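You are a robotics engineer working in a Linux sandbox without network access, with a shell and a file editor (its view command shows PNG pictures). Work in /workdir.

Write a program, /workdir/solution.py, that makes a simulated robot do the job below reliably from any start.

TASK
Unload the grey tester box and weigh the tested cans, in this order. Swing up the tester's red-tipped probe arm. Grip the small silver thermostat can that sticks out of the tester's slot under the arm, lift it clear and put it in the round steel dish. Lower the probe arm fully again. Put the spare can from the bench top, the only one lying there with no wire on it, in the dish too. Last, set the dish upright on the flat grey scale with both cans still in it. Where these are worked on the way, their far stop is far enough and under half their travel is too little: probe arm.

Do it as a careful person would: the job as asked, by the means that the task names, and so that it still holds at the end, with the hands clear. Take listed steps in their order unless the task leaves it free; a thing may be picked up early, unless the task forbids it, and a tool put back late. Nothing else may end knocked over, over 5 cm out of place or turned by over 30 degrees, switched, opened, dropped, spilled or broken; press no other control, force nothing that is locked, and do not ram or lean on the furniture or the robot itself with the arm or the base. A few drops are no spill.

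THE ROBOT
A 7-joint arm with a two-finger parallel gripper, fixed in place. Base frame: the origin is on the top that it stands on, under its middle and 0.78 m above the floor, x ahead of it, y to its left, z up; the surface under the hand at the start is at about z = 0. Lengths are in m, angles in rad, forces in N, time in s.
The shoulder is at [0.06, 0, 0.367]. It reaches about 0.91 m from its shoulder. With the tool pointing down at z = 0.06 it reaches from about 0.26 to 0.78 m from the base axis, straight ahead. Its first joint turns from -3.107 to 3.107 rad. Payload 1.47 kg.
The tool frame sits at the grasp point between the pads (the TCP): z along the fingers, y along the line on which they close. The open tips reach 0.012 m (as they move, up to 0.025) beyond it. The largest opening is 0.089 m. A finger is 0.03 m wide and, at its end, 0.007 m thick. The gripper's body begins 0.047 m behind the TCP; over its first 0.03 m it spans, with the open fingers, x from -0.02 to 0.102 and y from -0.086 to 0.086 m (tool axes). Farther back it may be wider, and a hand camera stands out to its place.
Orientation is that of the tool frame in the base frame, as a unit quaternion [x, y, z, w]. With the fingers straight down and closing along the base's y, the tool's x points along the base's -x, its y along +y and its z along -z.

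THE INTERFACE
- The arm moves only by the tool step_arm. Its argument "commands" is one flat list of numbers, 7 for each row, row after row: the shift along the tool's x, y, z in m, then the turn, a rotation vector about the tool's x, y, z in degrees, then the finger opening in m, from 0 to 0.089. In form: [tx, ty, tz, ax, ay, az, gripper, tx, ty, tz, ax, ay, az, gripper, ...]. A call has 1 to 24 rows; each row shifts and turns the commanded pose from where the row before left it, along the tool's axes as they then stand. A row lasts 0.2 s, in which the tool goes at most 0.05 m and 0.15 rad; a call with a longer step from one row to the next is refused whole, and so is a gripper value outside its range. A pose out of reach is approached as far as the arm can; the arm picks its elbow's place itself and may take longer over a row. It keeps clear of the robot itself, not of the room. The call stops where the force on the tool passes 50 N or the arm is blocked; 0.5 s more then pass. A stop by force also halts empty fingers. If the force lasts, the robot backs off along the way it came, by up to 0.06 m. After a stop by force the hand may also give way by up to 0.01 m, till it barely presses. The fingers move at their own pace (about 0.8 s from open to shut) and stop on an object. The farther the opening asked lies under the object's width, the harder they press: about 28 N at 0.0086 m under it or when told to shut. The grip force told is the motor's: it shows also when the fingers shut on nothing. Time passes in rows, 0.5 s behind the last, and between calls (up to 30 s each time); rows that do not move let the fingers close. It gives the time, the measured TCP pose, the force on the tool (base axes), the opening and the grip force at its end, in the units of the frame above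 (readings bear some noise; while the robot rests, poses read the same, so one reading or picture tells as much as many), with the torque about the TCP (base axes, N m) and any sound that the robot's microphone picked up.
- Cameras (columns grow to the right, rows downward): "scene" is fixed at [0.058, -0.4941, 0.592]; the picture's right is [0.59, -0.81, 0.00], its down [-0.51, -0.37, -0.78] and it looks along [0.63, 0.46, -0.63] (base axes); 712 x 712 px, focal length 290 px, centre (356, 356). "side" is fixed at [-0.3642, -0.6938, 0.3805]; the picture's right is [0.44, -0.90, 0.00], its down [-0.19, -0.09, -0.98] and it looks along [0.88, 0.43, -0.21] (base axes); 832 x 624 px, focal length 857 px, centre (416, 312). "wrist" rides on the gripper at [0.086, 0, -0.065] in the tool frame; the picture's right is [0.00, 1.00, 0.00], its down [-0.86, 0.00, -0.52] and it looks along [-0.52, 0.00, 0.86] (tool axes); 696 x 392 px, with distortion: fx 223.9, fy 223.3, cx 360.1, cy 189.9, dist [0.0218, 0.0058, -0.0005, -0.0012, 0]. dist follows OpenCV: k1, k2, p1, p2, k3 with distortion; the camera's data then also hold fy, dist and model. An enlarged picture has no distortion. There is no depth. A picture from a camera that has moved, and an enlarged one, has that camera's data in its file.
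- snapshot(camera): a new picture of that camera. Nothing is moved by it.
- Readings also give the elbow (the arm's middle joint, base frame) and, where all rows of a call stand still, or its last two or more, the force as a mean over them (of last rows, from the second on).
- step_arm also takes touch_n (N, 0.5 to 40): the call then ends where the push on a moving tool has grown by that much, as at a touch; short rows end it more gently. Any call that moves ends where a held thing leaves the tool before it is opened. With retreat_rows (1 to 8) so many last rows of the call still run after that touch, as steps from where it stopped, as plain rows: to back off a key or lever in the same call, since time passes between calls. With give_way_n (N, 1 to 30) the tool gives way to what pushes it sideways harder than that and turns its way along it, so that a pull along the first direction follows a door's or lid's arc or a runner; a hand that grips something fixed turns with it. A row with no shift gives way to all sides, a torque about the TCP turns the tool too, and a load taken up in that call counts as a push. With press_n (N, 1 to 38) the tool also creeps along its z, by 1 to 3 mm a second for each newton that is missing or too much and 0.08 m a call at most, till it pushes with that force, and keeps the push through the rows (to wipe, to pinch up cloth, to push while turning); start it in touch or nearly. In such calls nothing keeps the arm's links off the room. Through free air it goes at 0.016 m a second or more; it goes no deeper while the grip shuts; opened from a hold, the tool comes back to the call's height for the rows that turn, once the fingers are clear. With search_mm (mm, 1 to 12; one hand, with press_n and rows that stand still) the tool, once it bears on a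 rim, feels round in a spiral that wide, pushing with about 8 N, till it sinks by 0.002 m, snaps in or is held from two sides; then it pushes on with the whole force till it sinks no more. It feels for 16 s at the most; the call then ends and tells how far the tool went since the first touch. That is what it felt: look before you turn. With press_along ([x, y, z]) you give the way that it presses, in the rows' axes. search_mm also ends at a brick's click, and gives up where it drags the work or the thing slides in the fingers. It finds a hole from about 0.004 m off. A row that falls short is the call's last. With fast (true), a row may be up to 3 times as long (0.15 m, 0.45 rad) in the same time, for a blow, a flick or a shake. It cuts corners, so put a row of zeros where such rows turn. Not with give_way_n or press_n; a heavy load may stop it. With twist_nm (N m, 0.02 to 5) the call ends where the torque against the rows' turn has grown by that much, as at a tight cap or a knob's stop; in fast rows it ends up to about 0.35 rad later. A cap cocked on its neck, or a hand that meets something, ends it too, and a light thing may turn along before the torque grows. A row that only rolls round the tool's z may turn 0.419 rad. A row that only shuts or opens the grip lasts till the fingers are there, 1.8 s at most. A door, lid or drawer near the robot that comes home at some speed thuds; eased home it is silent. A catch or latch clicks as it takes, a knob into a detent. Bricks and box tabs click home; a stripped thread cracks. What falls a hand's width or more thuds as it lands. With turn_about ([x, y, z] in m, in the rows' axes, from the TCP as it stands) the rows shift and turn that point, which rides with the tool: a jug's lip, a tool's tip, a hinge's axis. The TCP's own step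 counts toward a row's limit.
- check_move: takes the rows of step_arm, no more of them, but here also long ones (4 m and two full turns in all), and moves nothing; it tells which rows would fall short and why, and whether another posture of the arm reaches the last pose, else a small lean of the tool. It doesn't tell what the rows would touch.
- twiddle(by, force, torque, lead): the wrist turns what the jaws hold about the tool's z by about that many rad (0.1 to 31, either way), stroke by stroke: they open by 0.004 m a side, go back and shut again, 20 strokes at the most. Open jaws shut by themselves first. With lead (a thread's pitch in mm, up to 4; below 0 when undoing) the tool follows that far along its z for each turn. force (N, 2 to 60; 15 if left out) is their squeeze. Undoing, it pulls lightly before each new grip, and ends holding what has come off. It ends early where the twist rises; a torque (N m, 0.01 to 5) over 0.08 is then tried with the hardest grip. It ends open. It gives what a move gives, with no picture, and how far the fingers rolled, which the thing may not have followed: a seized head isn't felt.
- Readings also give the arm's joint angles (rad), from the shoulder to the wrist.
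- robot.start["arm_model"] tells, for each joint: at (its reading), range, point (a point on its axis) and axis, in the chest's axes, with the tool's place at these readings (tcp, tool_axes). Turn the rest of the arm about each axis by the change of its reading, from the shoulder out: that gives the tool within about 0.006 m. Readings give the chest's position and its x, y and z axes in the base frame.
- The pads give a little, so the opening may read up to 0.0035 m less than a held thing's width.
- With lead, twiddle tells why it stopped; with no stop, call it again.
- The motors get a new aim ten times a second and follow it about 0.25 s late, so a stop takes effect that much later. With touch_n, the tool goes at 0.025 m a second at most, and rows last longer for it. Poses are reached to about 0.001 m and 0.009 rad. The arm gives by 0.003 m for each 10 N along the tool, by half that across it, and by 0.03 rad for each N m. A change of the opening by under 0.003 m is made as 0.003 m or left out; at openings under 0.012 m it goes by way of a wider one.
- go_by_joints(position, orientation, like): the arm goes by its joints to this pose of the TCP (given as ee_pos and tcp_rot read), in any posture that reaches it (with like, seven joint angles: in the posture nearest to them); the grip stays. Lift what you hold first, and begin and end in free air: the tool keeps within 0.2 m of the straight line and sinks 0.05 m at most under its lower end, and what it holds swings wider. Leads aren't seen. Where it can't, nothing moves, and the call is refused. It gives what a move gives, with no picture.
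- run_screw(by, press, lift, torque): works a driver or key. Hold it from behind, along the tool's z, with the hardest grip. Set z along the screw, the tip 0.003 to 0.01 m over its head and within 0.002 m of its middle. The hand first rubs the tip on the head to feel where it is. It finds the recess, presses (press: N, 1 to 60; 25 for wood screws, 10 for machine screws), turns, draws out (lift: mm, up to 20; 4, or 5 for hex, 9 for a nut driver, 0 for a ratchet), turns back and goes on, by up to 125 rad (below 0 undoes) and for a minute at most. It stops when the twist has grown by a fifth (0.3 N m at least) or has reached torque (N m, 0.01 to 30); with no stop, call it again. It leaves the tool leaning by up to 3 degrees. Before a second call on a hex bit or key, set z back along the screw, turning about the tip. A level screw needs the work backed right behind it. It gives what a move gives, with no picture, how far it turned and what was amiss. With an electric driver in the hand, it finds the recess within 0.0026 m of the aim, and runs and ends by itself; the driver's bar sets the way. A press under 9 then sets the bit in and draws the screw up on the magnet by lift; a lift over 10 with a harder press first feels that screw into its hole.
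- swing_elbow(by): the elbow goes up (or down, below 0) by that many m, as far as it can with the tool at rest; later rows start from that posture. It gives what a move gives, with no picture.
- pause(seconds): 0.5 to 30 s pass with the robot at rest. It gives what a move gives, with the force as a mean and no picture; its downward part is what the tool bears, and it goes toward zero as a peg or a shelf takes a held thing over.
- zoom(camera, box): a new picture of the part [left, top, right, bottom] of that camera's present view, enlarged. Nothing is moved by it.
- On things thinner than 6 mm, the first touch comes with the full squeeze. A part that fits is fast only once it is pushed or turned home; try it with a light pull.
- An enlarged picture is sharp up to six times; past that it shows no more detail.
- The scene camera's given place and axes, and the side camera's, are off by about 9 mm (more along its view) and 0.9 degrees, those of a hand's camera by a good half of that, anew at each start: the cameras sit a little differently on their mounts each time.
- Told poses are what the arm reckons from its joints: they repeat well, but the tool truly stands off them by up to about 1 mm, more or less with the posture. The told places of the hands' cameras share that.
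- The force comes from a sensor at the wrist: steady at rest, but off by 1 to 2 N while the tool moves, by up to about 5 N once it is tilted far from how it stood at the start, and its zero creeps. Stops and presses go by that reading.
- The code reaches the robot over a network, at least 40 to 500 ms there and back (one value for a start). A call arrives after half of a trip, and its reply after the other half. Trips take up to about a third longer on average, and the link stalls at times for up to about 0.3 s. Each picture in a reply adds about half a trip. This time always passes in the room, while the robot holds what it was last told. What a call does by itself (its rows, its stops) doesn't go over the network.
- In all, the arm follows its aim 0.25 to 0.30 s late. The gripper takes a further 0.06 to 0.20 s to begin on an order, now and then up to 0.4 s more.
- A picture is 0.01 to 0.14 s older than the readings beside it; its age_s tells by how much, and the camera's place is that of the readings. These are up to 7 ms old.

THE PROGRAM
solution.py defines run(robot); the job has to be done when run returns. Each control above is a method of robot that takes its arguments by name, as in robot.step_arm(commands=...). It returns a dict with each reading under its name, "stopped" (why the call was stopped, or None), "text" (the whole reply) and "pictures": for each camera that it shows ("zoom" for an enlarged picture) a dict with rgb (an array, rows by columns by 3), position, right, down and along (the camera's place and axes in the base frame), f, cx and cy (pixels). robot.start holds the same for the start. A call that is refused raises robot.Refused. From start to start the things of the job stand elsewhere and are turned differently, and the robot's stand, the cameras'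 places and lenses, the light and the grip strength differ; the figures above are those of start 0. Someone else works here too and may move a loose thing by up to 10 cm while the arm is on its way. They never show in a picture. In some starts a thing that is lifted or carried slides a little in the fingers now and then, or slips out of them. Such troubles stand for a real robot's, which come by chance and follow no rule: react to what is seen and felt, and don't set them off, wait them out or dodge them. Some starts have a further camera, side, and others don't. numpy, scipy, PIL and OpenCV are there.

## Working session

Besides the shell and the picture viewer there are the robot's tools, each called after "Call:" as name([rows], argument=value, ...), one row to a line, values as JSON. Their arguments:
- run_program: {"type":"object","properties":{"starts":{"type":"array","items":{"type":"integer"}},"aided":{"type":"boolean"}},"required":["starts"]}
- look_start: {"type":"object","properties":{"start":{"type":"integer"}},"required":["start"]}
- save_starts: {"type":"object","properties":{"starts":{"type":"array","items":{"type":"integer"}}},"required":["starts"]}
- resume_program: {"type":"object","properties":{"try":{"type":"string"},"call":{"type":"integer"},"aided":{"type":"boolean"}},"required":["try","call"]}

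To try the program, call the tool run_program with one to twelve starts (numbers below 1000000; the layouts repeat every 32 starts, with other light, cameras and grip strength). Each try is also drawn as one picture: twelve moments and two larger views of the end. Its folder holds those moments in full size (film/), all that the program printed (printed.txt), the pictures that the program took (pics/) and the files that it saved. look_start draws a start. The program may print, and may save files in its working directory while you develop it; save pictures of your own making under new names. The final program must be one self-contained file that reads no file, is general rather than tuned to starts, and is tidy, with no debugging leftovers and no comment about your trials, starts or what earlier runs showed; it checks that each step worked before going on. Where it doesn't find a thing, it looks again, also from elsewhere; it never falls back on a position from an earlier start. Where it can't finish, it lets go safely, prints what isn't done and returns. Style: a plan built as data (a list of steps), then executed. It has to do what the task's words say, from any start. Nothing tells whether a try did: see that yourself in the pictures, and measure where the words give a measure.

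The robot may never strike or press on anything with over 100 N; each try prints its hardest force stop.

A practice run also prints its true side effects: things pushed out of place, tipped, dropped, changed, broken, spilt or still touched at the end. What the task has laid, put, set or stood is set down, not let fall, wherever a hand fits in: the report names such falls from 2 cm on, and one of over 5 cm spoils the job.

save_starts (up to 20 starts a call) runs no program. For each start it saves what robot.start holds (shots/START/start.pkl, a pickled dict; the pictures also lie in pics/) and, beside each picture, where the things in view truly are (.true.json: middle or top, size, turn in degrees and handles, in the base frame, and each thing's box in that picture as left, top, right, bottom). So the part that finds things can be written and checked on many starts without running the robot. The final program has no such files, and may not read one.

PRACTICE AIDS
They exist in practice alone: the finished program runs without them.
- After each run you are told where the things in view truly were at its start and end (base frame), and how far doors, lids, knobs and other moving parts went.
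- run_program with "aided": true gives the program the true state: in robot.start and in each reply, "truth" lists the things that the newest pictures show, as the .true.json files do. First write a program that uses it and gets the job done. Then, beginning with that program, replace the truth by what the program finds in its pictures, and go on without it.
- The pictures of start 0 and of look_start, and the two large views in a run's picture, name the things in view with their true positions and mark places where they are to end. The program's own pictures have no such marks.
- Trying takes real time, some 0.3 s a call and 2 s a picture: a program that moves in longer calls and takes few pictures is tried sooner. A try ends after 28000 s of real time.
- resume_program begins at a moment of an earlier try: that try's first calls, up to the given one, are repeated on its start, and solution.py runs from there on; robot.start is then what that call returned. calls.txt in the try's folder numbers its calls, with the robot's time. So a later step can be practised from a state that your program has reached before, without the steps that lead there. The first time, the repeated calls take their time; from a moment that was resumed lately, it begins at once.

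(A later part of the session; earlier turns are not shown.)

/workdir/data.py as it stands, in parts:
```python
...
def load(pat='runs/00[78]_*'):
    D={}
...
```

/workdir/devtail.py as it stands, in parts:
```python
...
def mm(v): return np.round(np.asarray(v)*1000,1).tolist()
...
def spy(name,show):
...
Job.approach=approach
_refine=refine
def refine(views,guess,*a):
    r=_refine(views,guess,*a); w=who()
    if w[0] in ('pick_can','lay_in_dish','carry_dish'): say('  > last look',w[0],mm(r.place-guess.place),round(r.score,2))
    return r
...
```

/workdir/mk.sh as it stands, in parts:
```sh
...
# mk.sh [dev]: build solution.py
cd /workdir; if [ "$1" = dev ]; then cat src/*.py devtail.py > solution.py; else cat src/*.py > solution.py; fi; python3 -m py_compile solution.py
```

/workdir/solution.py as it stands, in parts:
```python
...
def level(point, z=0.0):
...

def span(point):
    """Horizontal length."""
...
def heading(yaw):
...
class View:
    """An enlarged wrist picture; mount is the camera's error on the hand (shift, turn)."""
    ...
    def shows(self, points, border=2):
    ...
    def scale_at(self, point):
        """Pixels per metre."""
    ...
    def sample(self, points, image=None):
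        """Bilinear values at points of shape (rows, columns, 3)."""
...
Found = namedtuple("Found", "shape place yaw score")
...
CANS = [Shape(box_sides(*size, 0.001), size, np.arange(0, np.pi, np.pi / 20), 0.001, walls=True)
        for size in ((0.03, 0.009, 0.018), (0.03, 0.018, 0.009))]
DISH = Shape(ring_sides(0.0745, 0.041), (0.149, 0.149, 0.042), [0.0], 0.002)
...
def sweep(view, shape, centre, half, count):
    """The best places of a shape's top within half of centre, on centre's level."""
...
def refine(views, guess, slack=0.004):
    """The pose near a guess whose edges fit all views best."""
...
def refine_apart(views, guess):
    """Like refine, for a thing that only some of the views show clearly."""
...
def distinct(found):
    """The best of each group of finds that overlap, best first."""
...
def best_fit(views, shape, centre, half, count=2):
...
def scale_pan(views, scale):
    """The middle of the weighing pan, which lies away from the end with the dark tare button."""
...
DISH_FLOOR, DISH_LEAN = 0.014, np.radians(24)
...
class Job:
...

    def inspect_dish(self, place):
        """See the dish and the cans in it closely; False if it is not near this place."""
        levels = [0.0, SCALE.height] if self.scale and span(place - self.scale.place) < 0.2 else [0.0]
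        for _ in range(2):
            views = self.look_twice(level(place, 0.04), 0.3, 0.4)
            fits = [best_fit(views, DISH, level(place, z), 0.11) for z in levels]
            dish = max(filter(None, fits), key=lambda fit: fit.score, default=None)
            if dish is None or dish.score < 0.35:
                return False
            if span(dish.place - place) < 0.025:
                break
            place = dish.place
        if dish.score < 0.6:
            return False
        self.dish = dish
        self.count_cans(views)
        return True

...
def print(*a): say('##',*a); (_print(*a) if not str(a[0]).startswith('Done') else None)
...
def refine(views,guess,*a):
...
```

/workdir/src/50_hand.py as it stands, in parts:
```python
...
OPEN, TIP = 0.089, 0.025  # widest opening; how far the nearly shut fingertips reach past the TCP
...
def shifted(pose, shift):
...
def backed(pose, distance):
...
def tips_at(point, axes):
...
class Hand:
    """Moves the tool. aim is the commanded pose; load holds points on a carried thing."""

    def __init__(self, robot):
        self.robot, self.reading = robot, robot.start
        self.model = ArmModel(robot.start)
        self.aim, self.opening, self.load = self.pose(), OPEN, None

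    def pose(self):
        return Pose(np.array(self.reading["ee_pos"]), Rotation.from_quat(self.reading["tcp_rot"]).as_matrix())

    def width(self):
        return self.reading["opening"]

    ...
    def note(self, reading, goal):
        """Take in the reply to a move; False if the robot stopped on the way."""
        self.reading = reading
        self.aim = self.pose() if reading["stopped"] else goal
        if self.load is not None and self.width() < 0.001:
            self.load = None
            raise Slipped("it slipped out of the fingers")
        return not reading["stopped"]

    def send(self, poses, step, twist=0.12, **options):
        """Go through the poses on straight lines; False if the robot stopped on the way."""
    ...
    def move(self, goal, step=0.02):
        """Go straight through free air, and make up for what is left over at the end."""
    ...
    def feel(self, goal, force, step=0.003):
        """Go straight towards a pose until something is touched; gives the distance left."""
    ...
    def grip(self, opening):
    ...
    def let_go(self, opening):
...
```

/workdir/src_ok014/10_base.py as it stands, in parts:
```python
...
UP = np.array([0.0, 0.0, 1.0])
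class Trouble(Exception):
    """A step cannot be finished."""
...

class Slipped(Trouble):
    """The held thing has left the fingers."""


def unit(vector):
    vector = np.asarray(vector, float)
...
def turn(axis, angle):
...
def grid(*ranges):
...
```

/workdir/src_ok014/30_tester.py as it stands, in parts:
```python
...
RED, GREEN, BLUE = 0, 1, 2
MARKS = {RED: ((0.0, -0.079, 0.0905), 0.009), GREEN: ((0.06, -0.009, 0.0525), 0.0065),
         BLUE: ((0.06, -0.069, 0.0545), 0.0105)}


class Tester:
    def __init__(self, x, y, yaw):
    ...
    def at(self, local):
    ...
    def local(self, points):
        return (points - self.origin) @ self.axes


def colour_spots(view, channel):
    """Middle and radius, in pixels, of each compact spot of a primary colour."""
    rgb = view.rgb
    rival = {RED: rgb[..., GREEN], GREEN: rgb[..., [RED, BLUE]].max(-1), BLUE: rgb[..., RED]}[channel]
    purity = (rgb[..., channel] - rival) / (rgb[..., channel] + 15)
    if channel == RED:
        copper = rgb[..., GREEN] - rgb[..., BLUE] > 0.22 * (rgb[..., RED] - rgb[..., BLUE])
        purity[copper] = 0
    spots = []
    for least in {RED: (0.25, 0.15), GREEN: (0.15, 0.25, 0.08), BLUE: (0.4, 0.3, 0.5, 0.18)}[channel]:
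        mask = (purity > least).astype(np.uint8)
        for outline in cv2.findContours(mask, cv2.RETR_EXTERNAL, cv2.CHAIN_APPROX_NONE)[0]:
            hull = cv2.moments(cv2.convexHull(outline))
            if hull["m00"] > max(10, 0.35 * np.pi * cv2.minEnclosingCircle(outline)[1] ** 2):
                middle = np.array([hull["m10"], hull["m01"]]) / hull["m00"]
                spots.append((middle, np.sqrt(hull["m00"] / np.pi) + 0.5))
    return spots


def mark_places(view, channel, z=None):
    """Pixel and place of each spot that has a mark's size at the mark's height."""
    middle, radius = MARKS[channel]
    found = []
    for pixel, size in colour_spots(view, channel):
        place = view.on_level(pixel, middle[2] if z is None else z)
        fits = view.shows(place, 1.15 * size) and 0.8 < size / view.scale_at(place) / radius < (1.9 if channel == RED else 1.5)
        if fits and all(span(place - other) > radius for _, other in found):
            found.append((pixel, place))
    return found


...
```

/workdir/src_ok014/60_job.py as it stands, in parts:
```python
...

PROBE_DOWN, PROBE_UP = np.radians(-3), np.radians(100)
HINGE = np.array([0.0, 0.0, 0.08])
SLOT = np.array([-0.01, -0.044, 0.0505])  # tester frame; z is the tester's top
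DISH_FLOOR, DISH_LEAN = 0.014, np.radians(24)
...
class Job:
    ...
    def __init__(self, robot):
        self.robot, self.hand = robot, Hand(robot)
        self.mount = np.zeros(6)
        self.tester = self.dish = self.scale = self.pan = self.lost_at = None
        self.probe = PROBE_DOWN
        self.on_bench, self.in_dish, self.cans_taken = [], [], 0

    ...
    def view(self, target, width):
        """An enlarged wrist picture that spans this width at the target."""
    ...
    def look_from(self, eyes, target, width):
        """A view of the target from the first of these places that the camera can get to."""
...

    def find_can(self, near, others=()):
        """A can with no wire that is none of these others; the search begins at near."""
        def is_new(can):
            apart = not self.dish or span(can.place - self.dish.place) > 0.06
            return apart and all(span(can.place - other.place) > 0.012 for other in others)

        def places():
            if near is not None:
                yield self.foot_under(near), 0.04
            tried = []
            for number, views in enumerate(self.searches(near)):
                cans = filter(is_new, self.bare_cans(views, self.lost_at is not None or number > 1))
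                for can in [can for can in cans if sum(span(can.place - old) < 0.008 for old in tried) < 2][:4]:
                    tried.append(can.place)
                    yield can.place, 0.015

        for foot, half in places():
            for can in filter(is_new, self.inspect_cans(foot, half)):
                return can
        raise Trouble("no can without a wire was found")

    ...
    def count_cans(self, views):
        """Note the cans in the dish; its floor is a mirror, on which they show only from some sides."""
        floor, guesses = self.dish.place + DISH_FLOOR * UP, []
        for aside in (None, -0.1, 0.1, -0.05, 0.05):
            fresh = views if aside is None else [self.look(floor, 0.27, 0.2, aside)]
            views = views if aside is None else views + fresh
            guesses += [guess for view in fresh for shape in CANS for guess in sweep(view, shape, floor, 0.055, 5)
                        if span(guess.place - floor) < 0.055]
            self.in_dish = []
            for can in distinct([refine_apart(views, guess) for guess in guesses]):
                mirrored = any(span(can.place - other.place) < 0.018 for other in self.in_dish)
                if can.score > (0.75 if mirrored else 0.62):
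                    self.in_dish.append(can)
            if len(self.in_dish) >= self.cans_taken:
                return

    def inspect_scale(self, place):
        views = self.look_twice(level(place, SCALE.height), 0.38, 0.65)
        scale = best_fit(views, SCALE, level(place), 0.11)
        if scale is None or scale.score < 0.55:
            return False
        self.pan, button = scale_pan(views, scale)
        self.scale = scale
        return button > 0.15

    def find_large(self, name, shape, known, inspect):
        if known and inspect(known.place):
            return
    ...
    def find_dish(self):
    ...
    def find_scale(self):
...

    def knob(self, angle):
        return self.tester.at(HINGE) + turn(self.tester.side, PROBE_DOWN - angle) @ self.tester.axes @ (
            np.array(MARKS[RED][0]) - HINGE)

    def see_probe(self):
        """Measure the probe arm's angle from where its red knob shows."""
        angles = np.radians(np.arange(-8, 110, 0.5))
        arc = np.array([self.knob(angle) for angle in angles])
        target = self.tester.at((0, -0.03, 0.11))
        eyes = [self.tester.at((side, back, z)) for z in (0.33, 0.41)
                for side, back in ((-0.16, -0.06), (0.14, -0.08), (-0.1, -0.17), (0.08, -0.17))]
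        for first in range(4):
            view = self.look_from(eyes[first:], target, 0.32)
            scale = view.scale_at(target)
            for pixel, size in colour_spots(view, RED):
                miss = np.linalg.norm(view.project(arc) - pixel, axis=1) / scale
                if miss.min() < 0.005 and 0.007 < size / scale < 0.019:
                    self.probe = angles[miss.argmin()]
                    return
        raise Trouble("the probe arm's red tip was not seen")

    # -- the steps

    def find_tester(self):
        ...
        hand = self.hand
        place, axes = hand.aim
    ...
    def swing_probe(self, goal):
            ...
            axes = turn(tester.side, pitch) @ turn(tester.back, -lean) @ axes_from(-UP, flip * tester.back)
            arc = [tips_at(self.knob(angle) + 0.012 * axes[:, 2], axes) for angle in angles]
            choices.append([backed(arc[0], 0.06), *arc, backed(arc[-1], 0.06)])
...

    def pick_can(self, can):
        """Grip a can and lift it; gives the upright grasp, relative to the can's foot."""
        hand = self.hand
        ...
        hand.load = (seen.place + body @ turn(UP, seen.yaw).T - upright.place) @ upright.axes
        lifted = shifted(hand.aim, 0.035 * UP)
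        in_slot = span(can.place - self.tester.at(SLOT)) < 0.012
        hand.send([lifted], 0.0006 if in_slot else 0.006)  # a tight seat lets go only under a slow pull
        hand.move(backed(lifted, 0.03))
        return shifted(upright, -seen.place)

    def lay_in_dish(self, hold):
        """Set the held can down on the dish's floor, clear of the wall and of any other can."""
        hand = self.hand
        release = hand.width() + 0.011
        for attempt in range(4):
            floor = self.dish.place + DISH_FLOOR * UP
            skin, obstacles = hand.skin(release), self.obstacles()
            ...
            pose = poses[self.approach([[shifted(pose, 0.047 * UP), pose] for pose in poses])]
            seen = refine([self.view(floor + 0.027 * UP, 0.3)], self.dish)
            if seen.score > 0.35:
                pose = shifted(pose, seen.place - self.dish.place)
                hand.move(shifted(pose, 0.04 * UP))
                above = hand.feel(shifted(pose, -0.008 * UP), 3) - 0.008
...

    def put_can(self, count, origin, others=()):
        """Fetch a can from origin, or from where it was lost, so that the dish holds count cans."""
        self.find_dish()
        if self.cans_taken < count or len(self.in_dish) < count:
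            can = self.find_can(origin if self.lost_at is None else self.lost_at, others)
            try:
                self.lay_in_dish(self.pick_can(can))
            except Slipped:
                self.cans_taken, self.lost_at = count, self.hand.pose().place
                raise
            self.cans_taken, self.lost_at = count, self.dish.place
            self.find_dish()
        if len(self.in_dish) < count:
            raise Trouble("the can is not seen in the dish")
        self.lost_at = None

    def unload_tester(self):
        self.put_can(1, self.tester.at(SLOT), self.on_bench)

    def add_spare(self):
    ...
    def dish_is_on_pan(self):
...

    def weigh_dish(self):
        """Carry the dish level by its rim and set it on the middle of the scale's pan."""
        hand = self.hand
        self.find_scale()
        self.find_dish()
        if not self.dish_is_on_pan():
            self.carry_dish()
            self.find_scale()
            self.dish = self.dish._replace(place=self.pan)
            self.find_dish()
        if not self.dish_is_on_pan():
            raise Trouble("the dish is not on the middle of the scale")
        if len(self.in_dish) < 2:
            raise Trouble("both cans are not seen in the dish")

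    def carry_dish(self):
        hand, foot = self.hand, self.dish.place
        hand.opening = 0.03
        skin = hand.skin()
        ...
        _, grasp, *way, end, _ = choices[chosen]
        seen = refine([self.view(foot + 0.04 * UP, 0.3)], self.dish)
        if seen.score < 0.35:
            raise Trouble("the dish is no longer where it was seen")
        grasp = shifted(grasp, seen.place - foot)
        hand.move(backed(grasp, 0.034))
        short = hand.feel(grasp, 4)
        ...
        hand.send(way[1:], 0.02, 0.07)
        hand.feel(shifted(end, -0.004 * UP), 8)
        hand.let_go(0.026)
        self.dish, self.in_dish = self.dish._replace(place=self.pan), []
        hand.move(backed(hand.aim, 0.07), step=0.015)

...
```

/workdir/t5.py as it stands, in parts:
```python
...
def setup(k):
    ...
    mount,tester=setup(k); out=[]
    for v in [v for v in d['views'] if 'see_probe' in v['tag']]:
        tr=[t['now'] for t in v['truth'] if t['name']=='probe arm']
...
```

View /workdir/v/a.jpg

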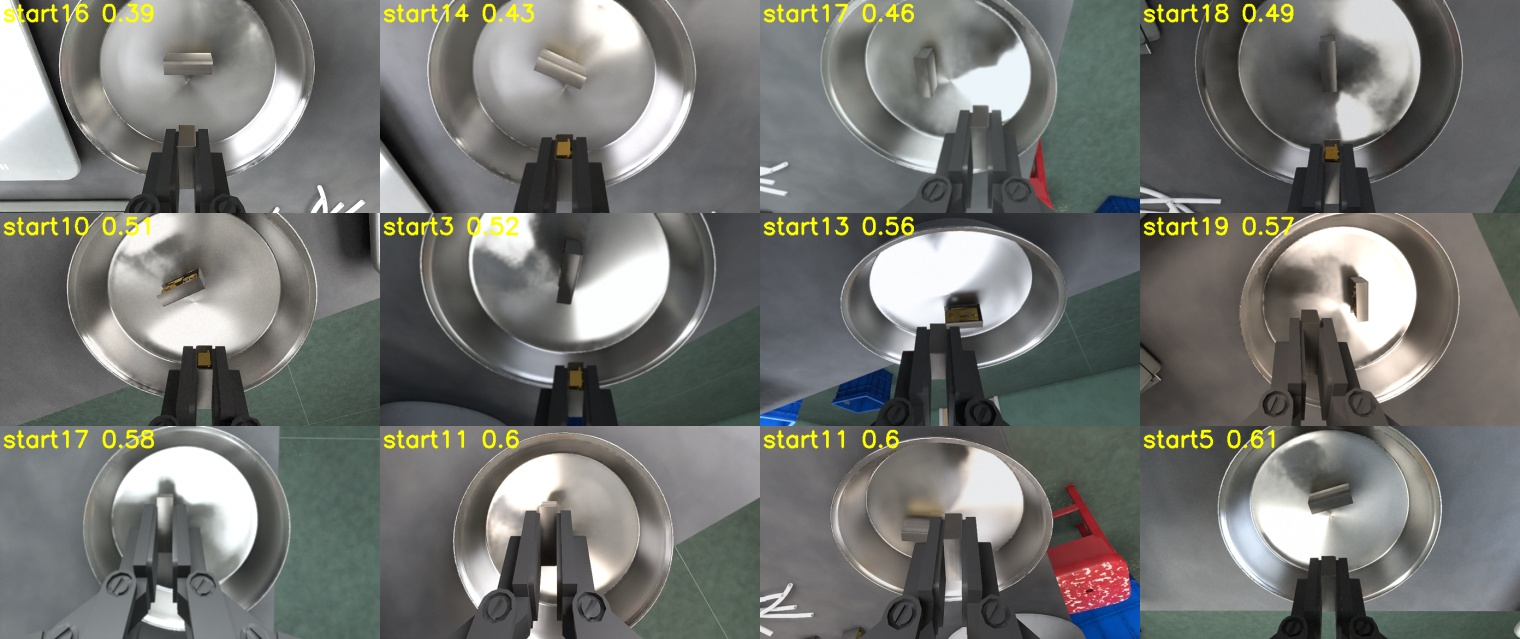

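```bash
cd /workdir && cat > t6.py <<'E'
import sys,re
from data import *
from t5 import setup
from solution import *
D=load('runs/01[45]_*'); R=[]
rng=np.random.default_rng(0)
for k,d in D.items():
    mount,tester=setup(k)
    for v in [v for v in d['views'] if (v['tag']+' x').split()[1] in('lay_in_dish','carry_dish')]:
        V=View(v,mount); c=[t for t in v['truth'] if t['name']=='steel parts dish'][0]['centre']
        g=Found(DISH,level(c),0.0,0)
        def sc(g):
            r=refine([V],g); sh=V.shows(r.place+DISH.strokes.mean(1)).mean(); return r.score,r.score/max(sh,0.5)
        t=sc(g); f=np.array([sc(g._replace(place=g.place+heading(rng.uniform(0,7))*dd)) for dd in np.linspace(0.009,0.05,14)])
        R.append((*t,*f.max(0)))
R=np.array(R); print(np.round(R[np.argsort(R[:,0])][:8],2)); print(R.min(0),R.max(0))
E
python3 t6.py
```

```text
[[0.39 0.5  0.25 0.33]
 [0.42 0.52 0.23 0.28]
 [0.43 0.55 0.22 0.29]
 [0.46 0.55 0.41 0.48]
 [0.48 0.65 0.23 0.32]
 [0.52 0.69 0.32 0.41]
 [0.56 0.66 0.36 0.43]
 [0.57 0.57 0.4  0.4 ]]
[0.38790451 0.50459123 0.19717374 0.25858851] [0.79305868 0.85359916 0.75291937 0.75291937]
```

```bash
cd /workdir && cat > moved.py <<'E'
"""moved.py pat: position history of things in aided logs"""
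import sys,pickle,glob,numpy as np
for f in sorted(glob.glob(f'runs/{sys.argv[1]}_*/data.pkl')):
    d=pickle.load(open(f,'rb')); seen={}; out=[]
    for v in [{'n':0,'truth':d['truth']}]+d['views']:
        for t in v['truth']:
            if 'centre' not in t: continue
            L=seen.setdefault(t['name'],[])
            if all(np.linalg.norm(np.subtract(t['centre'],c))>0.006 for n,c in L): L.append((v['n'],t['centre']))
    print(f.split('/')[1],{k:len(L) for k,L in seen.items() if len(L)>1})
    if len(sys.argv)>2:
        for k in sys.argv[2:]: print('   ',k,seen.get(k))
E
python3 moved.py '01[45]' | head -20; python3 - <<'E'
import json
for t in json.load(open('/workdir/shots/0/pics/000_scene.true.json')): print(str(t)[:250])
E
ls runs/015_start16; cat runs/015_start16/printed.txt | head -30
```

```text
014_start11 {'probe arm': 2, 'thermostat can': 9, 'steel parts dish': 2, 'sleeve': 12, 'thermostat': 2}
014_start3 {'probe arm': 2, 'thermostat can': 9, 'steel parts dish': 2, 'sleeve': 12, 'thermostat': 3}
014_start5 {'probe arm': 2, 'thermostat can': 9, 'steel parts dish': 2, 'sleeve': 12}
014_start7 {'probe arm': 2, 'thermostat can': 9, 'steel parts dish': 2, 'sleeve': 12, 'thermostat': 3}
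014_start8 {'probe arm': 2, 'thermostat can': 8, 'steel parts dish': 2, 'sleeve': 12, 'thermostat': 5, 'lead wire': 3}
014_start9 {'probe arm': 2, 'thermostat can': 8, 'steel parts dish': 2, 'sleeve': 12, 'thermostat': 3}
015_start10 {'probe arm': 2, 'thermostat can': 9, 'steel parts dish': 2, 'sleeve': 12, 'thermostat': 2}
015_start12 {'probe arm': 2, 'thermostat can': 8, 'steel parts dish': 2, 'sleeve': 12, 'thermostat': 3}
015_start13 {'probe arm': 2, 'thermostat can': 9, 'steel parts dish': 2, 'sleeve': 12, 'thermostat': 2}
015_start14 {'probe arm': 2, 'thermostat can': 9, 'steel parts dish': 2, 'sleeve': 12, 'thermostat': 2}
015_start15 {'probe arm': 2, 'thermostat can': 9, 'steel parts dish': 2, 'sleeve': 12, 'thermostat': 2}
015_start16 {'probe arm': 2, 'thermostat can': 8, 'steel parts dish': 2, 'sleeve': 12, 'thermostat': 4}
015_start17 {'probe arm': 2, 'thermostat can': 9, 'steel parts dish': 2, 'sleeve': 12, 'thermostat': 3}
015_start18 {'probe arm': 2, 'thermostat can': 8, 'steel parts dish': 2, 'sleeve': 12, 'thermostat': 2}
015_start19 {'probe arm': 2, 'thermostat can': 9, 'steel parts dish': 2, 'sleeve': 12}
time_s
things
calls.txt
data.pkl
film
film.png
log.txt
pics
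printed.txt
solution.py
lower the probe arm: the probe arm stands at -8 degrees
lower the probe arm: the probe arm stands at -8 degrees
```

```bash
cd /workdir && cat > t7.py <<'E'
import sys,re
from data import *
from t5 import setup
from solution import *
D=load('runs/01[45]_*'); Tr=[];Fa=[];Top=[]
rng=np.random.default_rng(0)
for k,d in D.items():
    mount,tester=setup(k)
    groups=[];last=None
    for v in d['views']:
        w=v['tag'].split()
        if 'inspect_dish' in w or 'count_cans' in w:
            if last is None or not('inspect_dish' in last or 'count_cans' in last) or ('count_cans' not in w and len(groups[-1])>=2): groups.append([])
            groups[-1].append(v)
        last=w
    for g in groups:
        V=[View(v,mount) for v in g]; tr=g[-1]['truth']
        if len(V)<2: continue
        c=np.array([t for t in tr if t['name']=='steel parts dish'][0]['centre']); floor=level(c,c[2]-0.0215+DISH_FLOOR if c[2]<0.03 else 0.018+DISH_FLOOR)
        cans={tuple(t['centre']):t for v in g for t in v['truth'] if t['name']=='thermostat can' and span(np.array(t['centre'])-c)<0.06}.values()
        sc=[refine_apart(V,Found(CANS[0],level(t['centre'],floor[2]),np.radians(t['yaw']),0)).score for t in cans]
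        Tr+=sc
        for _ in range(6):
            p=floor+heading(rng.uniform(0,7))*rng.uniform(0.015,0.03)
            if all(span(p-t['centre'])>0.025 for t in cans): Fa.append(refine_apart(V,Found(CANS[0],p,rng.uniform(0,3.14),0)).score)
        al=distinct([refine_apart(V,q) for v in V for sh in CANS for q in sweep(v,sh,floor,0.055,5) if span(q.place-floor)<0.055])
        fa=[(q.score,min([span(q.place-t['centre']) for t in cans]+[1])) for q in al]; fa=[f for f in fa if f[1]>0.008]
        Top.append(max(fa,default=(0,0)))
        if sc and min(sc)<0.68 or Top[-1][0]>0.5: print(k,g[0]['n'],len(V),np.round(sc,2),np.round(Top[-1],3))
print('true',np.percentile(Tr,[0,5,25,50]).round(2),'empty',np.percentile(Fa,[50,90,99,100]).round(2))
E
python3 t7.py
```

```text
014_start11 108 2 [0.88] [0.712 0.008]
014_start11 177 2 [0.89 0.85] [0.701 0.008]
014_start3 227 2 [0.78 0.71] [0.517 0.009]
014_start5 174 3 [0.87 0.82] [0.596 0.008]
014_start5 194 3 [0.87 0.82] [0.608 0.009]
014_start7 230 3 [0.99 0.73] [0.672 0.008]
014_start9 113 2 [0.92] [0.565 0.012]
014_start9 148 2 [0.91] [0.579 0.012]
014_start9 185 2 [0.9  0.69] [0.579 0.012]
014_start9 203 2 [0.93 0.72] [0.574 0.012]
014_start9 234 2 [0.8  0.97] [0.514 0.009]
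015_start10 202 2 [0.67 0.71] [0.168 0.035]
015_start10 233 2 [0.64 0.68] [0.105 0.024]
015_start13 226 2 [0.78 0.89] [0.526 0.011]
015_start15 113 2 [0.84] [0.548 0.017]
015_start15 184 2 [0.85 0.9 ] [0.539 0.017]
015_start15 202 2 [0.83 0.91] [0.516 0.017]
015_start18 180 2 [0.93 0.63] [0.487 0.009]
015_start18 198 3 [1.02 0.82] [0.609 0.009]
015_start19 226 2 [0.87 0.98] [0.547 0.011]
true [0.63 0.69 0.79 0.84] empty [0.11 0.23 0.32 0.34]
```

```bash
cd /workdir && for s in 10 13 16 19; do grep -n "carry_dish" runs/015_start$s/log.txt | cut -c1-210; echo; done
```

```text
81:  > approach carry_dish 0 lean/roll [-24.0,-3.0,8.0] q [0.3,0.4,-0.0,2.2,-0.7,0.6,0.6]
82:  > last look carry_dish [-0.4,-2.1,0.0] 0.69
83:212 t344.5 move/carry_dish/weigh_dish [527.7,50.8,73.2] F [0.7,-0.1,-0.5] T [-0.01,0.09,-0.03] g 0.0295  
84:213 t347.7 feel/carry_dish/weigh_dish [531.6,37.5,42.5] F [0.6,-0.1,-0.4] T [-0.01,0.09,-0.03] g 0.0295  
85:214 t350.1 grip/take/carry_dish [531.6,37.4,42.7] F [0.5,-0.3,-0.4] T [0.24,0.11,-0.02] g 0.0048  
86:215 t351.2 take/carry_dish/weigh_dish [531.4,37.4,42.5] F [0.5,-0.1,-0.6] T [0.21,0.11,-0.02] g 0.0048  
87:216 t354.2 carry_dish/weigh_dish [532.0,39.4,91.7] F [0.6,-0.2,-3.8] T [0.21,0.13,-0.03] g 0.0048  
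88:217 t357.6 carry_dish/weigh_dish [737.1,125.5,91.4] F [0.6,-0.1,-3.7] T [0.2,0.14,-0.04] g 0.0048  
90:218 t361.1 feel/carry_dish/weigh_dish [737.7,125.7,58.5] F [-2.0,0.3,2.1] T [0.04,0.15,-0.09] g 0.0048  
92:219 t362.9 grip/let_go/carry_dish [737.6,125.5,58.5] F [0.9,-0.4,-0.5] T [0.02,0.12,-0.04] g 0.026  
93:220 t364.8 move/carry_dish/weigh_dish [729.4,153.4,119.3] F [0.4,0.0,-1.0] T [-0.05,0.06,-0.02] g 0.026  

85:  > approach carry_dish 0 lean/roll [-24.0,1.0,-4.0] q [0.2,0.4,-0.0,2.3,-0.7,0.7,0.8]
86:  > last look carry_dish [-2.3,-2.3,0.0] 0.71
87:205 t314.9 move/carry_dish/weigh_dish [492.0,13.2,72.1] F [0.2,0.0,-0.2] T [-0.03,0.04,-0.02] g 0.0305  
88:206 t318.1 feel/carry_dish/weigh_dish [492.8,-0.6,42.4] F [0.2,-0.1,-0.2] T [-0.03,0.05,-0.03] g 0.0305  
89:207 t320.2 grip/take/carry_dish [491.9,0.5,42.1] F [0.1,-0.1,-0.2] T [0.21,0.02,-0.02] g 0.0053  
90:208 t321.1 take/carry_dish/weigh_dish [492.1,0.5,42.1] F [0.1,-0.2,0.0] T [0.23,0.03,-0.03] g 0.0053  
91:209 t324.0 carry_dish/weigh_dish [494.7,2.0,92.3] F [0.1,-0.2,-3.3] T [0.21,0.03,-0.03] g 0.0053  
92:210 t327.2 carry_dish/weigh_dish [714.6,76.9,92.2] F [0.1,0.0,-3.2] T [0.19,0.01,0.0] g 0.0053  
94:211 t330.5 feel/carry_dish/weigh_dish [714.3,76.3,57.2] F [-0.7,-0.2,-0.6] T [0.18,0.1,-0.05] g 0.0053  
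96:212 t331.9 grip/let_go/carry_dish [714.2,76.7,57.0] F [0.2,-0.1,-0.3] T [-0.02,0.03,-0.03] g 0.026  
97:213 t333.6 move/carry_dish/weigh_dish [713.5,104.9,120.5] F [0.1,-0.4,-0.4] T [0.01,0.02,-0.01] g 0.026  

97:  > approach carry_dish 0 lean/roll [24.0,3.0,7.0] q [-0.3,0.3,0.0,2.3,0.6,0.7,-0.8]
98:  > last look carry_dish [-1.5,-1.3,0.0] 0.64
99:245 t343.1 move/carry_dish/weigh_dish [468.4,-41.5,72.7] F [-0.1,0.4,0.0] T [-0.06,-0.01,-0.01] g 0.0296  
100:246 t346.1 feel/carry_dish/weigh_dish [468.4,-28.4,42.4] F [0.1,0.6,-0.2] T [-0.06,0.01,0.0] g 0.0296  
101:247 t348.3 grip/take/carry_dish [468.4,-28.3,42.7] F [0.0,0.4,-0.3] T [-0.26,0.0,-0.01] g 0.006  
102:248 t349.2 take/carry_dish/weigh_dish [468.2,-28.3,42.5] F [0.0,0.2,-0.5] T [-0.23,0.0,-0.01] g 0.0057  
103:249 t352.0 carry_dish/weigh_dish [469.7,-27.2,91.9] F [0.3,0.4,-3.7] T [-0.25,0.04,0.01] g 0.0057  
104:250 t355.0 carry_dish/weigh_dish [654.7,-19.3,92.2] F [0.0,0.5,-4.3] T [-0.24,0.0,0.0] g 0.0057  
105:251 t358.3 feel/carry_dish/weigh_dish [654.9,-19.8,58.5] F [-1.5,0.5,-0.3] T [-0.19,0.01,0.01] g 0.0057  
106:252 t359.3 grip/let_go/carry_dish [655.0,-19.2,57.4] F [0.1,0.5,-0.6] T [-0.01,0.01,0.0] g 0.026  
107:253 t361.0 move/carry_dish/weigh_dish [654.3,-48.1,120.8] F [0.0,0.5,-0.5] T [-0.03,0.0,-0.01] g 0.026  

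88:  > approach carry_dish 2 lean/roll [23.0,6.0,16.0] q [-0.5,0.3,0.0,2.3,0.6,0.8,-0.9]
89:  > last look carry_dish [-0.1,-0.1,0.0] 0.7
90:205 t287.6 move/carry_dish/weigh_dish [442.6,-109.2,72.9] F [-0.5,0.2,0.5] T [-0.06,-0.07,-0.03] g 0.0304  
91:206 t290.7 feel/carry_dish/weigh_dish [442.3,-95.3,42.8] F [-0.3,0.3,0.4] T [-0.07,-0.05,-0.02] g 0.0304  
92:207 t292.9 grip/take/carry_dish [442.4,-95.2,41.7] F [-0.2,0.2,0.3] T [-0.29,-0.03,-0.02] g 0.0059  
93:208 t293.8 take/carry_dish/weigh_dish [442.4,-95.2,41.7] F [0.0,0.0,0.1] T [-0.25,0.01,-0.01] g 0.0059  
94:209 t296.6 carry_dish/weigh_dish [442.6,-95.4,91.5] F [-0.2,0.4,-3.0] T [-0.3,-0.04,-0.03] g 0.0059  
95:210 t299.7 carry_dish/weigh_dish [671.9,-27.7,91.8] F [-0.1,0.0,-2.8] T [-0.26,-0.04,-0.03] g 0.0059  
96:211 t302.9 feel/carry_dish/weigh_dish [671.8,-28.3,58.5] F [-1.2,-0.1,2.1] T [-0.15,-0.02,0.01] g 0.0059  
97:212 t304.4 grip/let_go/carry_dish [672.1,-28.4,58.8] F [-0.2,0.2,0.2] T [-0.05,-0.03,-0.03] g 0.026  
98:213 t306.0 move/carry_dish/weigh_dish [671.6,-57.0,120.3] F [-0.2,0.2,0.3] T [-0.05,-0.03,-0.01] g 0.026  
```

```bash
cd /workdir && python3 moved.py '01[45]' 'thermostat can' | grep -v "probe arm" | sed 's/0\.\([0-9]\)/.\1/g; s/, /,/g' | cut -c1-260; python3 - <<'E'
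import json
for t in json.load(open('/workdir/shots/0/pics/000_scene.true.json'))['things']:
    if t['name'] not in ('sleeve',): print(str({k:v for k,v in t.items() if k not in('box',)})[:170])
E
```

```text
    thermostat can [(0,[.515,.255,.06]),(0,[.535,.13,.009]),(44,[.629,.482,.167]),(97,[.303,-.015,.07]),(108,[.303,-.015,.023]),(166,[.322,-.053,.07]),(177,[.321,-.054,.023]),(216,[.674,.114,.041]),(216,[.692,.075,.041])]
    thermostat can [(0,[.515,.255,.06]),(0,[.201,.092,.009]),(44,[.629,.482,.167]),(98,[.369,.039,.07]),(110,[.37,.039,.023]),(168,[.336,.005,.07]),(178,[.334,.005,.023]),(219,[.726,.063,.041]),(219,[.69,.031,.041])]
    thermostat can [(0,[.506,.232,.059]),(0,[.336,.114,.009]),(45,[.629,.432,.167]),(95,[.363,.006,.071]),(106,[.363,.006,.023]),(164,[.362,-.031,.07]),(174,[.363,-.033,.023]),(221,[.671,-.029,.041]),(221,[.669,-.067,.041])]
    thermostat can [(0,[.565,.205,.06]),(0,[.31,-.063,.009]),(99,[.538,-.001,.07]),(110,[.539,-.001,.023]),(171,[.577,.018,.07]),(181,[.578,.018,.023]),(194,[.679,.432,.167]),(222,[.748,.002,.041]),(222,[.789,.018,.041])]
    thermostat can [(0,[.765,.255,.06]),(0,[.695,.144,.009]),(103,[.602,-.023,.07]),(113,[.603,-.022,.023]),(172,[.602,-.068,.069]),(182,[.602,-.068,.023]),(222,[.874,.074,.041]),(222,[.875,.028,.041])]
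    thermostat can [(0,[.565,.255,.06]),(0,[.266,.013,.009]),(102,[.481,-.002,.071]),(113,[.481,-.002,.023]),(175,[.468,-.042,.07]),(185,[.468,-.043,.023]),(226,[.733,.013,.041]),(226,[.719,-.027,.041])]
    thermostat can [(0,[.565,.255,.06]),(0,[.384,.114,.009]),(15,[.679,.482,.167]),(102,[.55,-.013,.07]),(113,[.551,-.015,.023]),(174,[.55,-.051,.07]),(184,[.55,-.051,.023]),(225,[.756,.071,.041]),(225,[.753,.034,.041])]
    thermostat can [(0,[.615,.255,.06]),(0,[.348,-.066,.009]),(100,[.534,.016,.071]),(111,[.535,.016,.023]),(171,[.535,.053,.07]),(181,[.533,.052,.023]),(222,[.768,-.01,.041]),(222,[.768,.026,.041])]
    thermostat can [(0,[.515,.205,.06]),(0,[.226,.093,.009]),(45,[.629,.432,.167]),(98,[.494,-.089,.07]),(109,[.493,-.09,.023]),(167,[.494,-.055,.071]),(177,[.493,-.056,.023]),(218,[.714,-.016,.041]),(218,[.715,.018,.041])]
    thermostat can [(0,[.515,.205,.06]),(0,[.267,-.092,.009]),(15,[.629,.432,.167]),(99,[.43,-.074,.07]),(110,[.43,-.074,.023]),(169,[.43,-.037,.069]),(179,[.431,-.038,.023]),(221,[.67,.032,.041]),(221,[.67,.068,.041])]
    thermostat can [(0,[.565,.255,.06]),(0,[.342,-.047,.009]),(45,[.679,.482,.167]),(102,[.505,.084,.07]),(113,[.506,.083,.023]),(174,[.525,.121,.07]),(184,[.525,.12,.023]),(226,[.721,.061,.041]),(226,[.74,.098,.041])]
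    thermostat can [(0,[.565,.255,.06]),(0,[.407,-.083,.009]),(103,[.469,.029,.071]),(114,[.468,.028,.023]),(208,[.469,.065,.07]),(218,[.471,.064,.023]),(258,[.654,.038,.041]),(258,[.655,.075,.041])]
    thermostat can [(0,[.565,.255,.06]),(0,[.276,.081,.009]),(15,[.679,.482,.167]),(102,[.462,.001,.071]),(113,[.462,.001,.023]),(176,[.45,-.04,.071]),(186,[.449,-.041,.023]),(227,[.677,.066,.041]),(227,[.661,.025,.041])]
    thermostat can [(0,[.565,.205,.06]),(0,[.51,-.136,.009]),(99,[.518,.035,.07]),(110,[.519,.035,.023]),(170,[.474,.035,.07]),(180,[.474,.034,.023]),(227,[.738,-.047,.041]),(227,[.694,-.048,.041])]
    thermostat can [(0,[.515,.205,.06]),(0,[.421,.083,.009]),(15,[.629,.432,.167]),(95,[.442,-.039,.07]),(107,[.443,-.039,.023]),(165,[.461,-.001,.07]),(176,[.461,-.001,.023]),(218,[.672,.031,.041]),(218,[.689,.069,.041])]
{'name': 'probe arm', 'centre': [0.651, -0.375, 0.081], 'handles': [[0.633, -0.392, 0.091]], 'moves': 'turns', 'axis': [-0.71, 0.71, 0.0], 'pivot': [0.689, -0.337, 0.08],
{'name': 'thermostat can', 'centre': [0.651, -0.361, 0.06], 'size': [0.03, 0.009, 0.018], 'yaw': -45.0, 'tilt': 0, 'foot_top_z': [0.051, 0.069]}
{'name': 'steel parts dish', 'centre': [0.491, -0.428, 0.021], 'size': [0.15, 0.146, 0.042], 'yaw': -127.0, 'tilt': 0, 'foot_top_z': [0.0, 0.042]}
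{'name': 'thermostat can', 'centre': [0.248, -0.127, 0.009], 'size': [0.03, 0.009, 0.018], 'yaw': -10.0, 'tilt': 0, 'foot_top_z': [0.0, 0.018]}
{'name': 'counting scale pan', 'top': [0.593, -0.588, 0.018], 'size': [0.146, 0.14], 'yaw': -45.0}
{'name': 'red parts bin', 'centre': [0.484, 0.144, 0.063], 'size': [0.15, 0.235, 0.125], 'yaw': -45.0, 'tilt': 0, 'foot_top_z': [0.0, 0.125], 'handles': [[0.403, 0.063, 0
{'name': 'thermostat', 'centre': [0.394, -0.05, 0.009], 'size': [0.03, 0.009, 0.018], 'yaw': 54.0, 'tilt': 0, 'foot_top_z': [0.0, 0.018]}
{'name': 'thermostat', 'centre': [0.443, -0.051, 0.009], 'size': [0.03, 0.009, 0.018], 'yaw': 37.0, 'tilt': 0, 'foot_top_z': [0.0, 0.018]}
{'name': 'sleeve offcut', 'centre': [0.315, 0.159, 0.002], 'size': [0.041, 0.005, 0.005], 'yaw': -57.0, 'tilt': 0, 'foot_top_z': [0.0, 0.005]}
{'name': 'lead wire', 'centre': [0.282, 0.116, 0.002], 'corners': [[0.143, 0.296, 0.001], [0.143, 0.296, 0.001], [0.441, -0.047, 0.009], [0.441, -0.047, 0.009]], 'top_z':
{'name': 'bench lamp', 'centre': [0.22, 0.305, 0.228], 'size': [0.17, 0.374, 0.456], 'yaw': -45.0, 'tilt': 0, 'foot_top_z': [0.0, 0.456]}
{'name': 'sleeve offcut', 'centre': [0.291, 0.199, 0.002], 'size': [0.033, 0.005, 0.005], 'yaw': -87.0, 'tilt': 0, 'foot_top_z': [0.0, 0.005]}
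{'name': 'lead wire', 'centre': [0.232, 0.044, 0.002], 'corners': [[0.404, -0.108, 0.009], [0.079, 0.214, 0.001], [0.079, 0.214, 0.001], [0.404, -0.108, 0.009]], 'top_z':
{'name': 'thermostat', 'centre': [0.407, -0.111, 0.009], 'size': [0.03, 0.009, 0.018], 'yaw': 46.0, 'tilt': 0, 'foot_top_z': [0.0, 0.018]}
{'name': 'thermostat', 'centre': [0.352, -0.109, 0.009], 'size': [0.03, 0.009, 0.018], 'yaw': 52.0, 'tilt': 0, 'foot_top_z': [0.0, 0.018]}
{'name': 'lead wire', 'centre': [0.221, 0.106, 0.002], 'corners': [[0.39, -0.048, 0.009], [0.066, 0.274, 0.001], [0.066, 0.274, 0.001], [0.39, -0.048, 0.009]], 'top_z': 0
```

```bash
cd /workdir && cp -r src src_ok015 && python3 - <<'E'
import re
def sub(f,a,b):
    s=open(f).read(); assert s.count(a)==1,(f,a,s.count(a)); open(f,'w').write(s.replace(a,b))
f='src/30_tester.py'
sub(f,'''def colour_spots(view, channel):
    """Middle and radius, in pixels, of each compact spot of a primary colour."""
    rgb = view.rgb
    rival = {RED: rgb[..., GREEN], GREEN: rgb[..., [RED, BLUE]].max(-1), BLUE: rgb[..., RED]}[channel]
    purity = (rgb[..., channel] - rival) / (rgb[..., channel] + 15)
    if channel == RED:
        copper = rgb[..., GREEN] - rgb[..., BLUE] > 0.22 * (rgb[..., RED] - rgb[..., BLUE])
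        purity[copper] = 0
    spots = []
''','''def colour_purity(rgb, channel):
    """How far each pixel is of a primary colour; copper and brass do not count as red."""
    rival = {RED: rgb[..., GREEN], GREEN: rgb[..., [RED, BLUE]].max(-1), BLUE: rgb[..., RED]}[channel]
    purity = (rgb[..., channel] - rival) / (rgb[..., channel] + 15)
    if channel == RED:
        purity[rgb[..., GREEN] - rgb[..., BLUE] > 0.22 * (rgb[..., RED] - rgb[..., BLUE])] = 0
    return purity


def colour_spots(view, channel):
    """Middle and radius, in pixels, of each compact spot of a primary colour."""
    purity, spots = colour_purity(view.rgb, channel), []
''')
sub(f,'''        fits = view.shows(place, 1.15 * size) and 0.8 < size / view.scale_at(place) / radius < (1.9 if channel == RED else 1.5)
''','''        ratio = size / view.scale_at(place) / radius
        fits = view.shows(place, 1.15 * size) and 0.8 < ratio < (1.9 if channel == RED else 1.5)
''')
sub(f,'''def mark_places(view, channel, z=None):''','''def mark_places(view, channel):''')
sub(f,'''middle[2] if z is None else z)''','''middle[2])''')
sub(f,'''         BLUE: ((0.06, -0.069, 0.0545), 0.0105)}
''','''         BLUE: ((0.06, -0.069, 0.0545), 0.0105)}
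HINGE = np.array([0.0, 0.0, 0.08])
PROBE_DOWN, PROBE_UP = np.radians(-3), np.radians(100)
''')
sub(f,'''        return (points - self.origin) @ self.axes
''','''        return (points - self.origin) @ self.axes

    def on_probe(self, local, angle):
        """Where points of the lowered probe arm are when it stands at this angle."""
        return self.at(HINGE + (local - HINGE) @ turn((1, 0, 0), PROBE_DOWN - angle).T)
''')
s=open(f).read().rstrip('\n')+'''


def probe_angle(view, tester):
    """The angle at which the probe arm's knob best covers what is red; None if it covers too little."""
    middle, radius = MARKS[RED]
    knob = np.array([middle + radius * heading(yaw) + z * UP
                     for yaw, z in grid(np.arange(0, 2 * np.pi, np.pi / 12), np.linspace(-0.01, 0.01, 6))])
    angles = np.radians(np.arange(-10, 110, 0.5))
    red = np.clip((colour_purity(view.rgb, RED) - 0.06) / 0.14, 0, 1)
    cover = view.sample(np.array([tester.on_probe(knob, angle) for angle in angles]), red).mean(1)
    best = (cover > cover.max() - 0.05) & (np.abs(angles - angles[cover.argmax()]) < 0.15)
    return np.clip(angles[best].mean(), PROBE_DOWN, PROBE_UP) if cover.max() > 0.6 else None


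'''
open(f,'w').write(s)
f='src/60_job.py'
sub(f,'''PROBE_DOWN, PROBE_UP = np.radians(-3), np.radians(100)
HINGE = np.array([0.0, 0.0, 0.08])
''','')
s=open(f).read(); a=s.index('    def knob(self, angle):'); b=s.index('    # -- the steps')
open(f,'w').write(s[:a]+'''    def see_probe(self):
        """Measure the probe arm's angle from where its red knob shows."""
        eyes = [self.tester.at((side, back, z)) for z in (0.33, 0.41)
                for side, back in ((-0.16, -0.06), (0.14, -0.08), (-0.1, -0.17), (0.08, -0.17))]
        for first in range(4):
            angle = probe_angle(self.look_from(eyes[first:], self.tester.at((0, -0.03, 0.11)), 0.32), self.tester)
            if angle is not None:
                self.probe = angle
                return
        raise Trouble("the probe arm's red tip was not seen")

    def dish_shift(self):
        """A last look from just over the dish: how far off it stands, or None if it has been moved."""
        seen = best_fit([self.view(self.dish.place + DISH.height * UP, 0.3)], DISH, self.dish.place, 0.11)
        if seen and seen.score > 0.28 and span(seen.place - self.dish.place) < 0.007:
            return seen.place - self.dish.place
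        return None

'''+s[b:])
sub(f,'tips_at(self.knob(angle) + 0.012 * axes[:, 2], axes)','tips_at(tester.on_probe(MARKS[RED][0], angle) + 0.012 * axes[:, 2], axes)')
sub(f,'''            seen = refine([self.view(floor + 0.027 * UP, 0.3)], self.dish)
            if seen.score > 0.35:
                pose = shifted(pose, seen.place - self.dish.place)
''','''            shift = self.dish_shift()
            if shift is not None:
                pose = shifted(pose, shift)
''')
sub(f,'''        seen = refine([self.view(foot + 0.04 * UP, 0.3)], self.dish)
        if seen.score < 0.35:
            raise Trouble("the dish is no longer where it was seen")
        grasp = shifted(grasp, seen.place - foot)
''','''        shift = self.dish_shift()
        if shift is None:
            raise Trouble("the dish is no longer where it was seen")
        grasp = shifted(grasp, shift)
''')
sub(f,'''                mirrored = any(span(can.place - other.place) < 0.018 for other in self.in_dish)
                if can.score > (0.75 if mirrored else 0.62):
                    self.in_dish.append(can)
            if len(self.in_dish) >= self.cans_taken:
''','''                gap = min((span(can.place - other.place) for other in self.in_dish), default=1.0)
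                if can.score > np.interp(gap, (0.011, 0.024), (0.75, 0.52)):  # near a can it may be its image
                    self.in_dish.append(can)
            if len(self.in_dish) + (self.hand.load is not None) >= self.cans_taken:
''')
sub(f,'''        self.pan, button = scale_pan(views, scale)
        self.scale = scale
        return button > 0.15
''','''        pan, button = scale_pan(views, scale)
        if button < 0.15:
            return False
        self.scale, self.pan = scale, pan
        return True
''')
sub(f,'self.tester = self.dish = self.scale = self.pan = self.lost_at = None','self.tester = self.dish = self.scale = self.pan = None')
sub(f,'def find_can(self, near, others=()):','def find_can(self, near, others, dropped):')
sub(f,'self.lost_at is not None or number > 1','dropped or number > 1')
s=open(f).read(); a=s.index('    def put_can(self'); b=s.index('    def unload_tester')
open(f,'w').write(s[:a]+'''    def put_can(self, count, origin, others=()):
        """Fetch a can from origin, or from where it left the hand, so that the dish holds count cans."""
        self.find_dish()
        dropped = self.cans_taken >= count
        if not dropped or len(self.in_dish) < count:
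            can = self.find_can(self.hand.left_at if dropped else origin, others, dropped)
            hold = self.grip_can(can)
            self.cans_taken = count
            self.lift_can(can)
            self.lay_in_dish(hold)
            self.find_dish()
        if len(self.in_dish) < count:
            raise Trouble("the can is not seen in the dish")

'''+s[b:])
sub(f,'''    def pick_can(self, can):
        """Grip a can and lift it; gives the upright grasp, relative to the can's foot."""''','''    def grip_can(self, can):
        """Grip a can across its width; gives the upright grasp, relative to the can's foot."""''')
sub(f,'''        lifted = shifted(hand.aim, 0.035 * UP)
        in_slot = span(can.place - self.tester.at(SLOT)) < 0.012
        hand.send([lifted], 0.0006 if in_slot else 0.006)  # a tight seat lets go only under a slow pull
        hand.move(backed(lifted, 0.03))
        return shifted(upright, -seen.place)
''','''        return shifted(upright, -seen.place)

    def lift_can(self, can):
        lifted = shifted(self.hand.aim, 0.035 * UP)
        in_slot = span(can.place - self.tester.at(SLOT)) < 0.012
        self.hand.send([lifted], 0.0006 if in_slot else 0.006)  # a tight seat lets go only under a slow pull
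        self.hand.move(backed(lifted, 0.03))
''')
s=open(f).read(); a=s.index('    def weigh_dish(self'); b=s.index('    def carry_dish')
open(f,'w').write(s[:a]+'''    def weigh_dish(self):
        """Set the dish on the middle of the scale's pan, after fetching back any can that fell out of it."""
        self.find_scale()
        self.add_spare()
        if not self.dish_is_on_pan():
            self.carry_dish()
            self.find_scale()
            self.find_dish()
        if not self.dish_is_on_pan():
            raise Trouble("the dish is not on the middle of the scale")
        if len(self.in_dish) < 2:
            raise Trouble("both cans are not seen in the dish")

'''+s[b:])
sub(f,'''    def carry_dish(self):
''','''    def carry_dish(self):
        """Carry the dish level by its rim and lower it until the scale bears it."""
''')
sub(f,'''        hand.feel(shifted(end, -0.004 * UP), 8)
        hand.let_go(0.026)
''','''        hanging = hand.reading["force"][2]
        for depth in np.arange(0.004, 0.03, 0.004):
            if hand.feel(shifted(end, -depth * UP), 8) > 0 or hand.reading["force"][2] > hanging + 2:
                break
        hand.let_go(0.026)
''')
f='src/50_hand.py'
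sub(f,'''    """Moves the tool. aim is the commanded pose; load holds points on a carried thing."""
''','''    """Moves the tool.

    aim is the commanded pose; load holds points on a carried thing, left_at where the last one left the hand.
    """
''')
sub(f,'self.aim, self.opening, self.load = self.pose(), OPEN, None','self.aim, self.opening = self.pose(), OPEN\n        self.load = self.left_at = None')
sub(f,'''            self.load = None
            raise Slipped("it slipped out of the fingers")''','''            self.load, self.left_at = None, self.pose().place
            raise Trouble("it slipped out of the fingers")''')
sub(f,'''        self.load = None
        self.grip(opening)''','''        self.load, self.left_at = None, self.pose().place
        self.grip(opening)''')
sub('src/10_base.py','''class Slipped(Trouble):
    """The held thing has left the fingers."""


''','')
sub('devtail.py',"""_refine=refine
""","""spy('dish_shift',lambda j,r:None if r is None else mm(r))
_refine=refine
""")
sub('devtail.py',"('pick_can','lay_in_dish','carry_dish')","('grip_can',)")
E
./mk.sh dev && grep -n "Slipped\|lost_at\|pick_can" src/*.py mock.py
cat > t6.py <<'E'
import sys,re,time
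from data import *
from t5 import setup
from solution import *
D=load('runs/01[45]_*'); R=[]
rng=np.random.default_rng(0)
for k,d in D.items():
    mount,tester=setup(k)
    for v in [v for v in d['views'] if (v['tag']+' x').split()[1] in('lay_in_dish','carry_dish')]:
        V=View(v,mount); c=level([t for t in v['truth'] if t['name']=='steel parts dish'][0]['centre'])
        t0=time.time(); s=best_fit([V],DISH,c+rng.normal(0,0.002,3)*(1,1,0),0.11)
        R.append((s.score,span(s.place-c),time.time()-t0) if s else (0,1,0))
    print(k,[(round(np.degrees(probe_angle(View(v,mount),tester)),1)) for v in d['views'] if 'see_probe' in v['tag']])
R=np.array(R); print(R.min(0),R.max(0))
E
python3 t6.py
```

```text
mock.py:46:        j.look_twice(dish,.3,.4); j.look(dish,.27,.2,.1); j.look_twice(c.place,c.place[2]+.27,.2); r.w=c.shape.size[1]; hold=j.pick_can(c); g=np.degrees(np.linalg.norm(to_polar(hold)[3:5]))
014_start11 [np.float64(-3.0), np.float64(100.0), np.float64(100.0), np.float64(-3.0)]
014_start3 [np.float64(-3.0), np.float64(100.0), np.float64(99.7), np.float64(-2.5)]
014_start5 [np.float64(-3.0), np.float64(100.0), np.float64(100.0), np.float64(-3.0)]
014_start7 [np.float64(-2.8), np.float64(100.0), np.float64(100.0), np.float64(-3.0)]
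014_start8 [np.float64(-3.0), np.float64(100.0), np.float64(100.0), np.float64(-3.0)]
014_start9 [np.float64(-3.0), np.float64(99.7), np.float64(99.5), np.float64(-3.0)]
015_start10 [np.float64(-3.0), np.float64(100.0), np.float64(100.0), np.float64(-3.0)]
015_start12 [np.float64(-3.0), np.float64(100.0), np.float64(100.0), np.float64(-3.0)]
015_start13 [np.float64(-3.0), np.float64(100.0), np.float64(100.0), np.float64(-3.0)]
015_start14 [np.float64(-3.0), np.float64(100.0), np.float64(100.0), np.float64(-3.0)]
015_start15 [np.float64(-3.0), np.float64(99.7), np.float64(100.0), np.float64(-3.0)]
015_start16 [np.float64(-3.0), np.float64(100.0), np.float64(99.7), np.float64(-3.0), np.float64(-3.0), np.float64(-3.0), np.float64(-3.0)]
015_start17 [np.float64(-3.0), np.float64(100.0), np.float64(100.0), np.float64(-3.0)]
015_start18 [np.float64(-3.0), np.float64(100.0), np.float64(100.0), np.float64(-3.0)]
015_start19 [np.float64(-2.2), np.float64(98.8), np.float64(99.0), np.float64(-2.2)]
[3.87199622e-01 5.56458286e-05 5.93864918e-02] [0.78997466 0.00439766 0.09110332]
```

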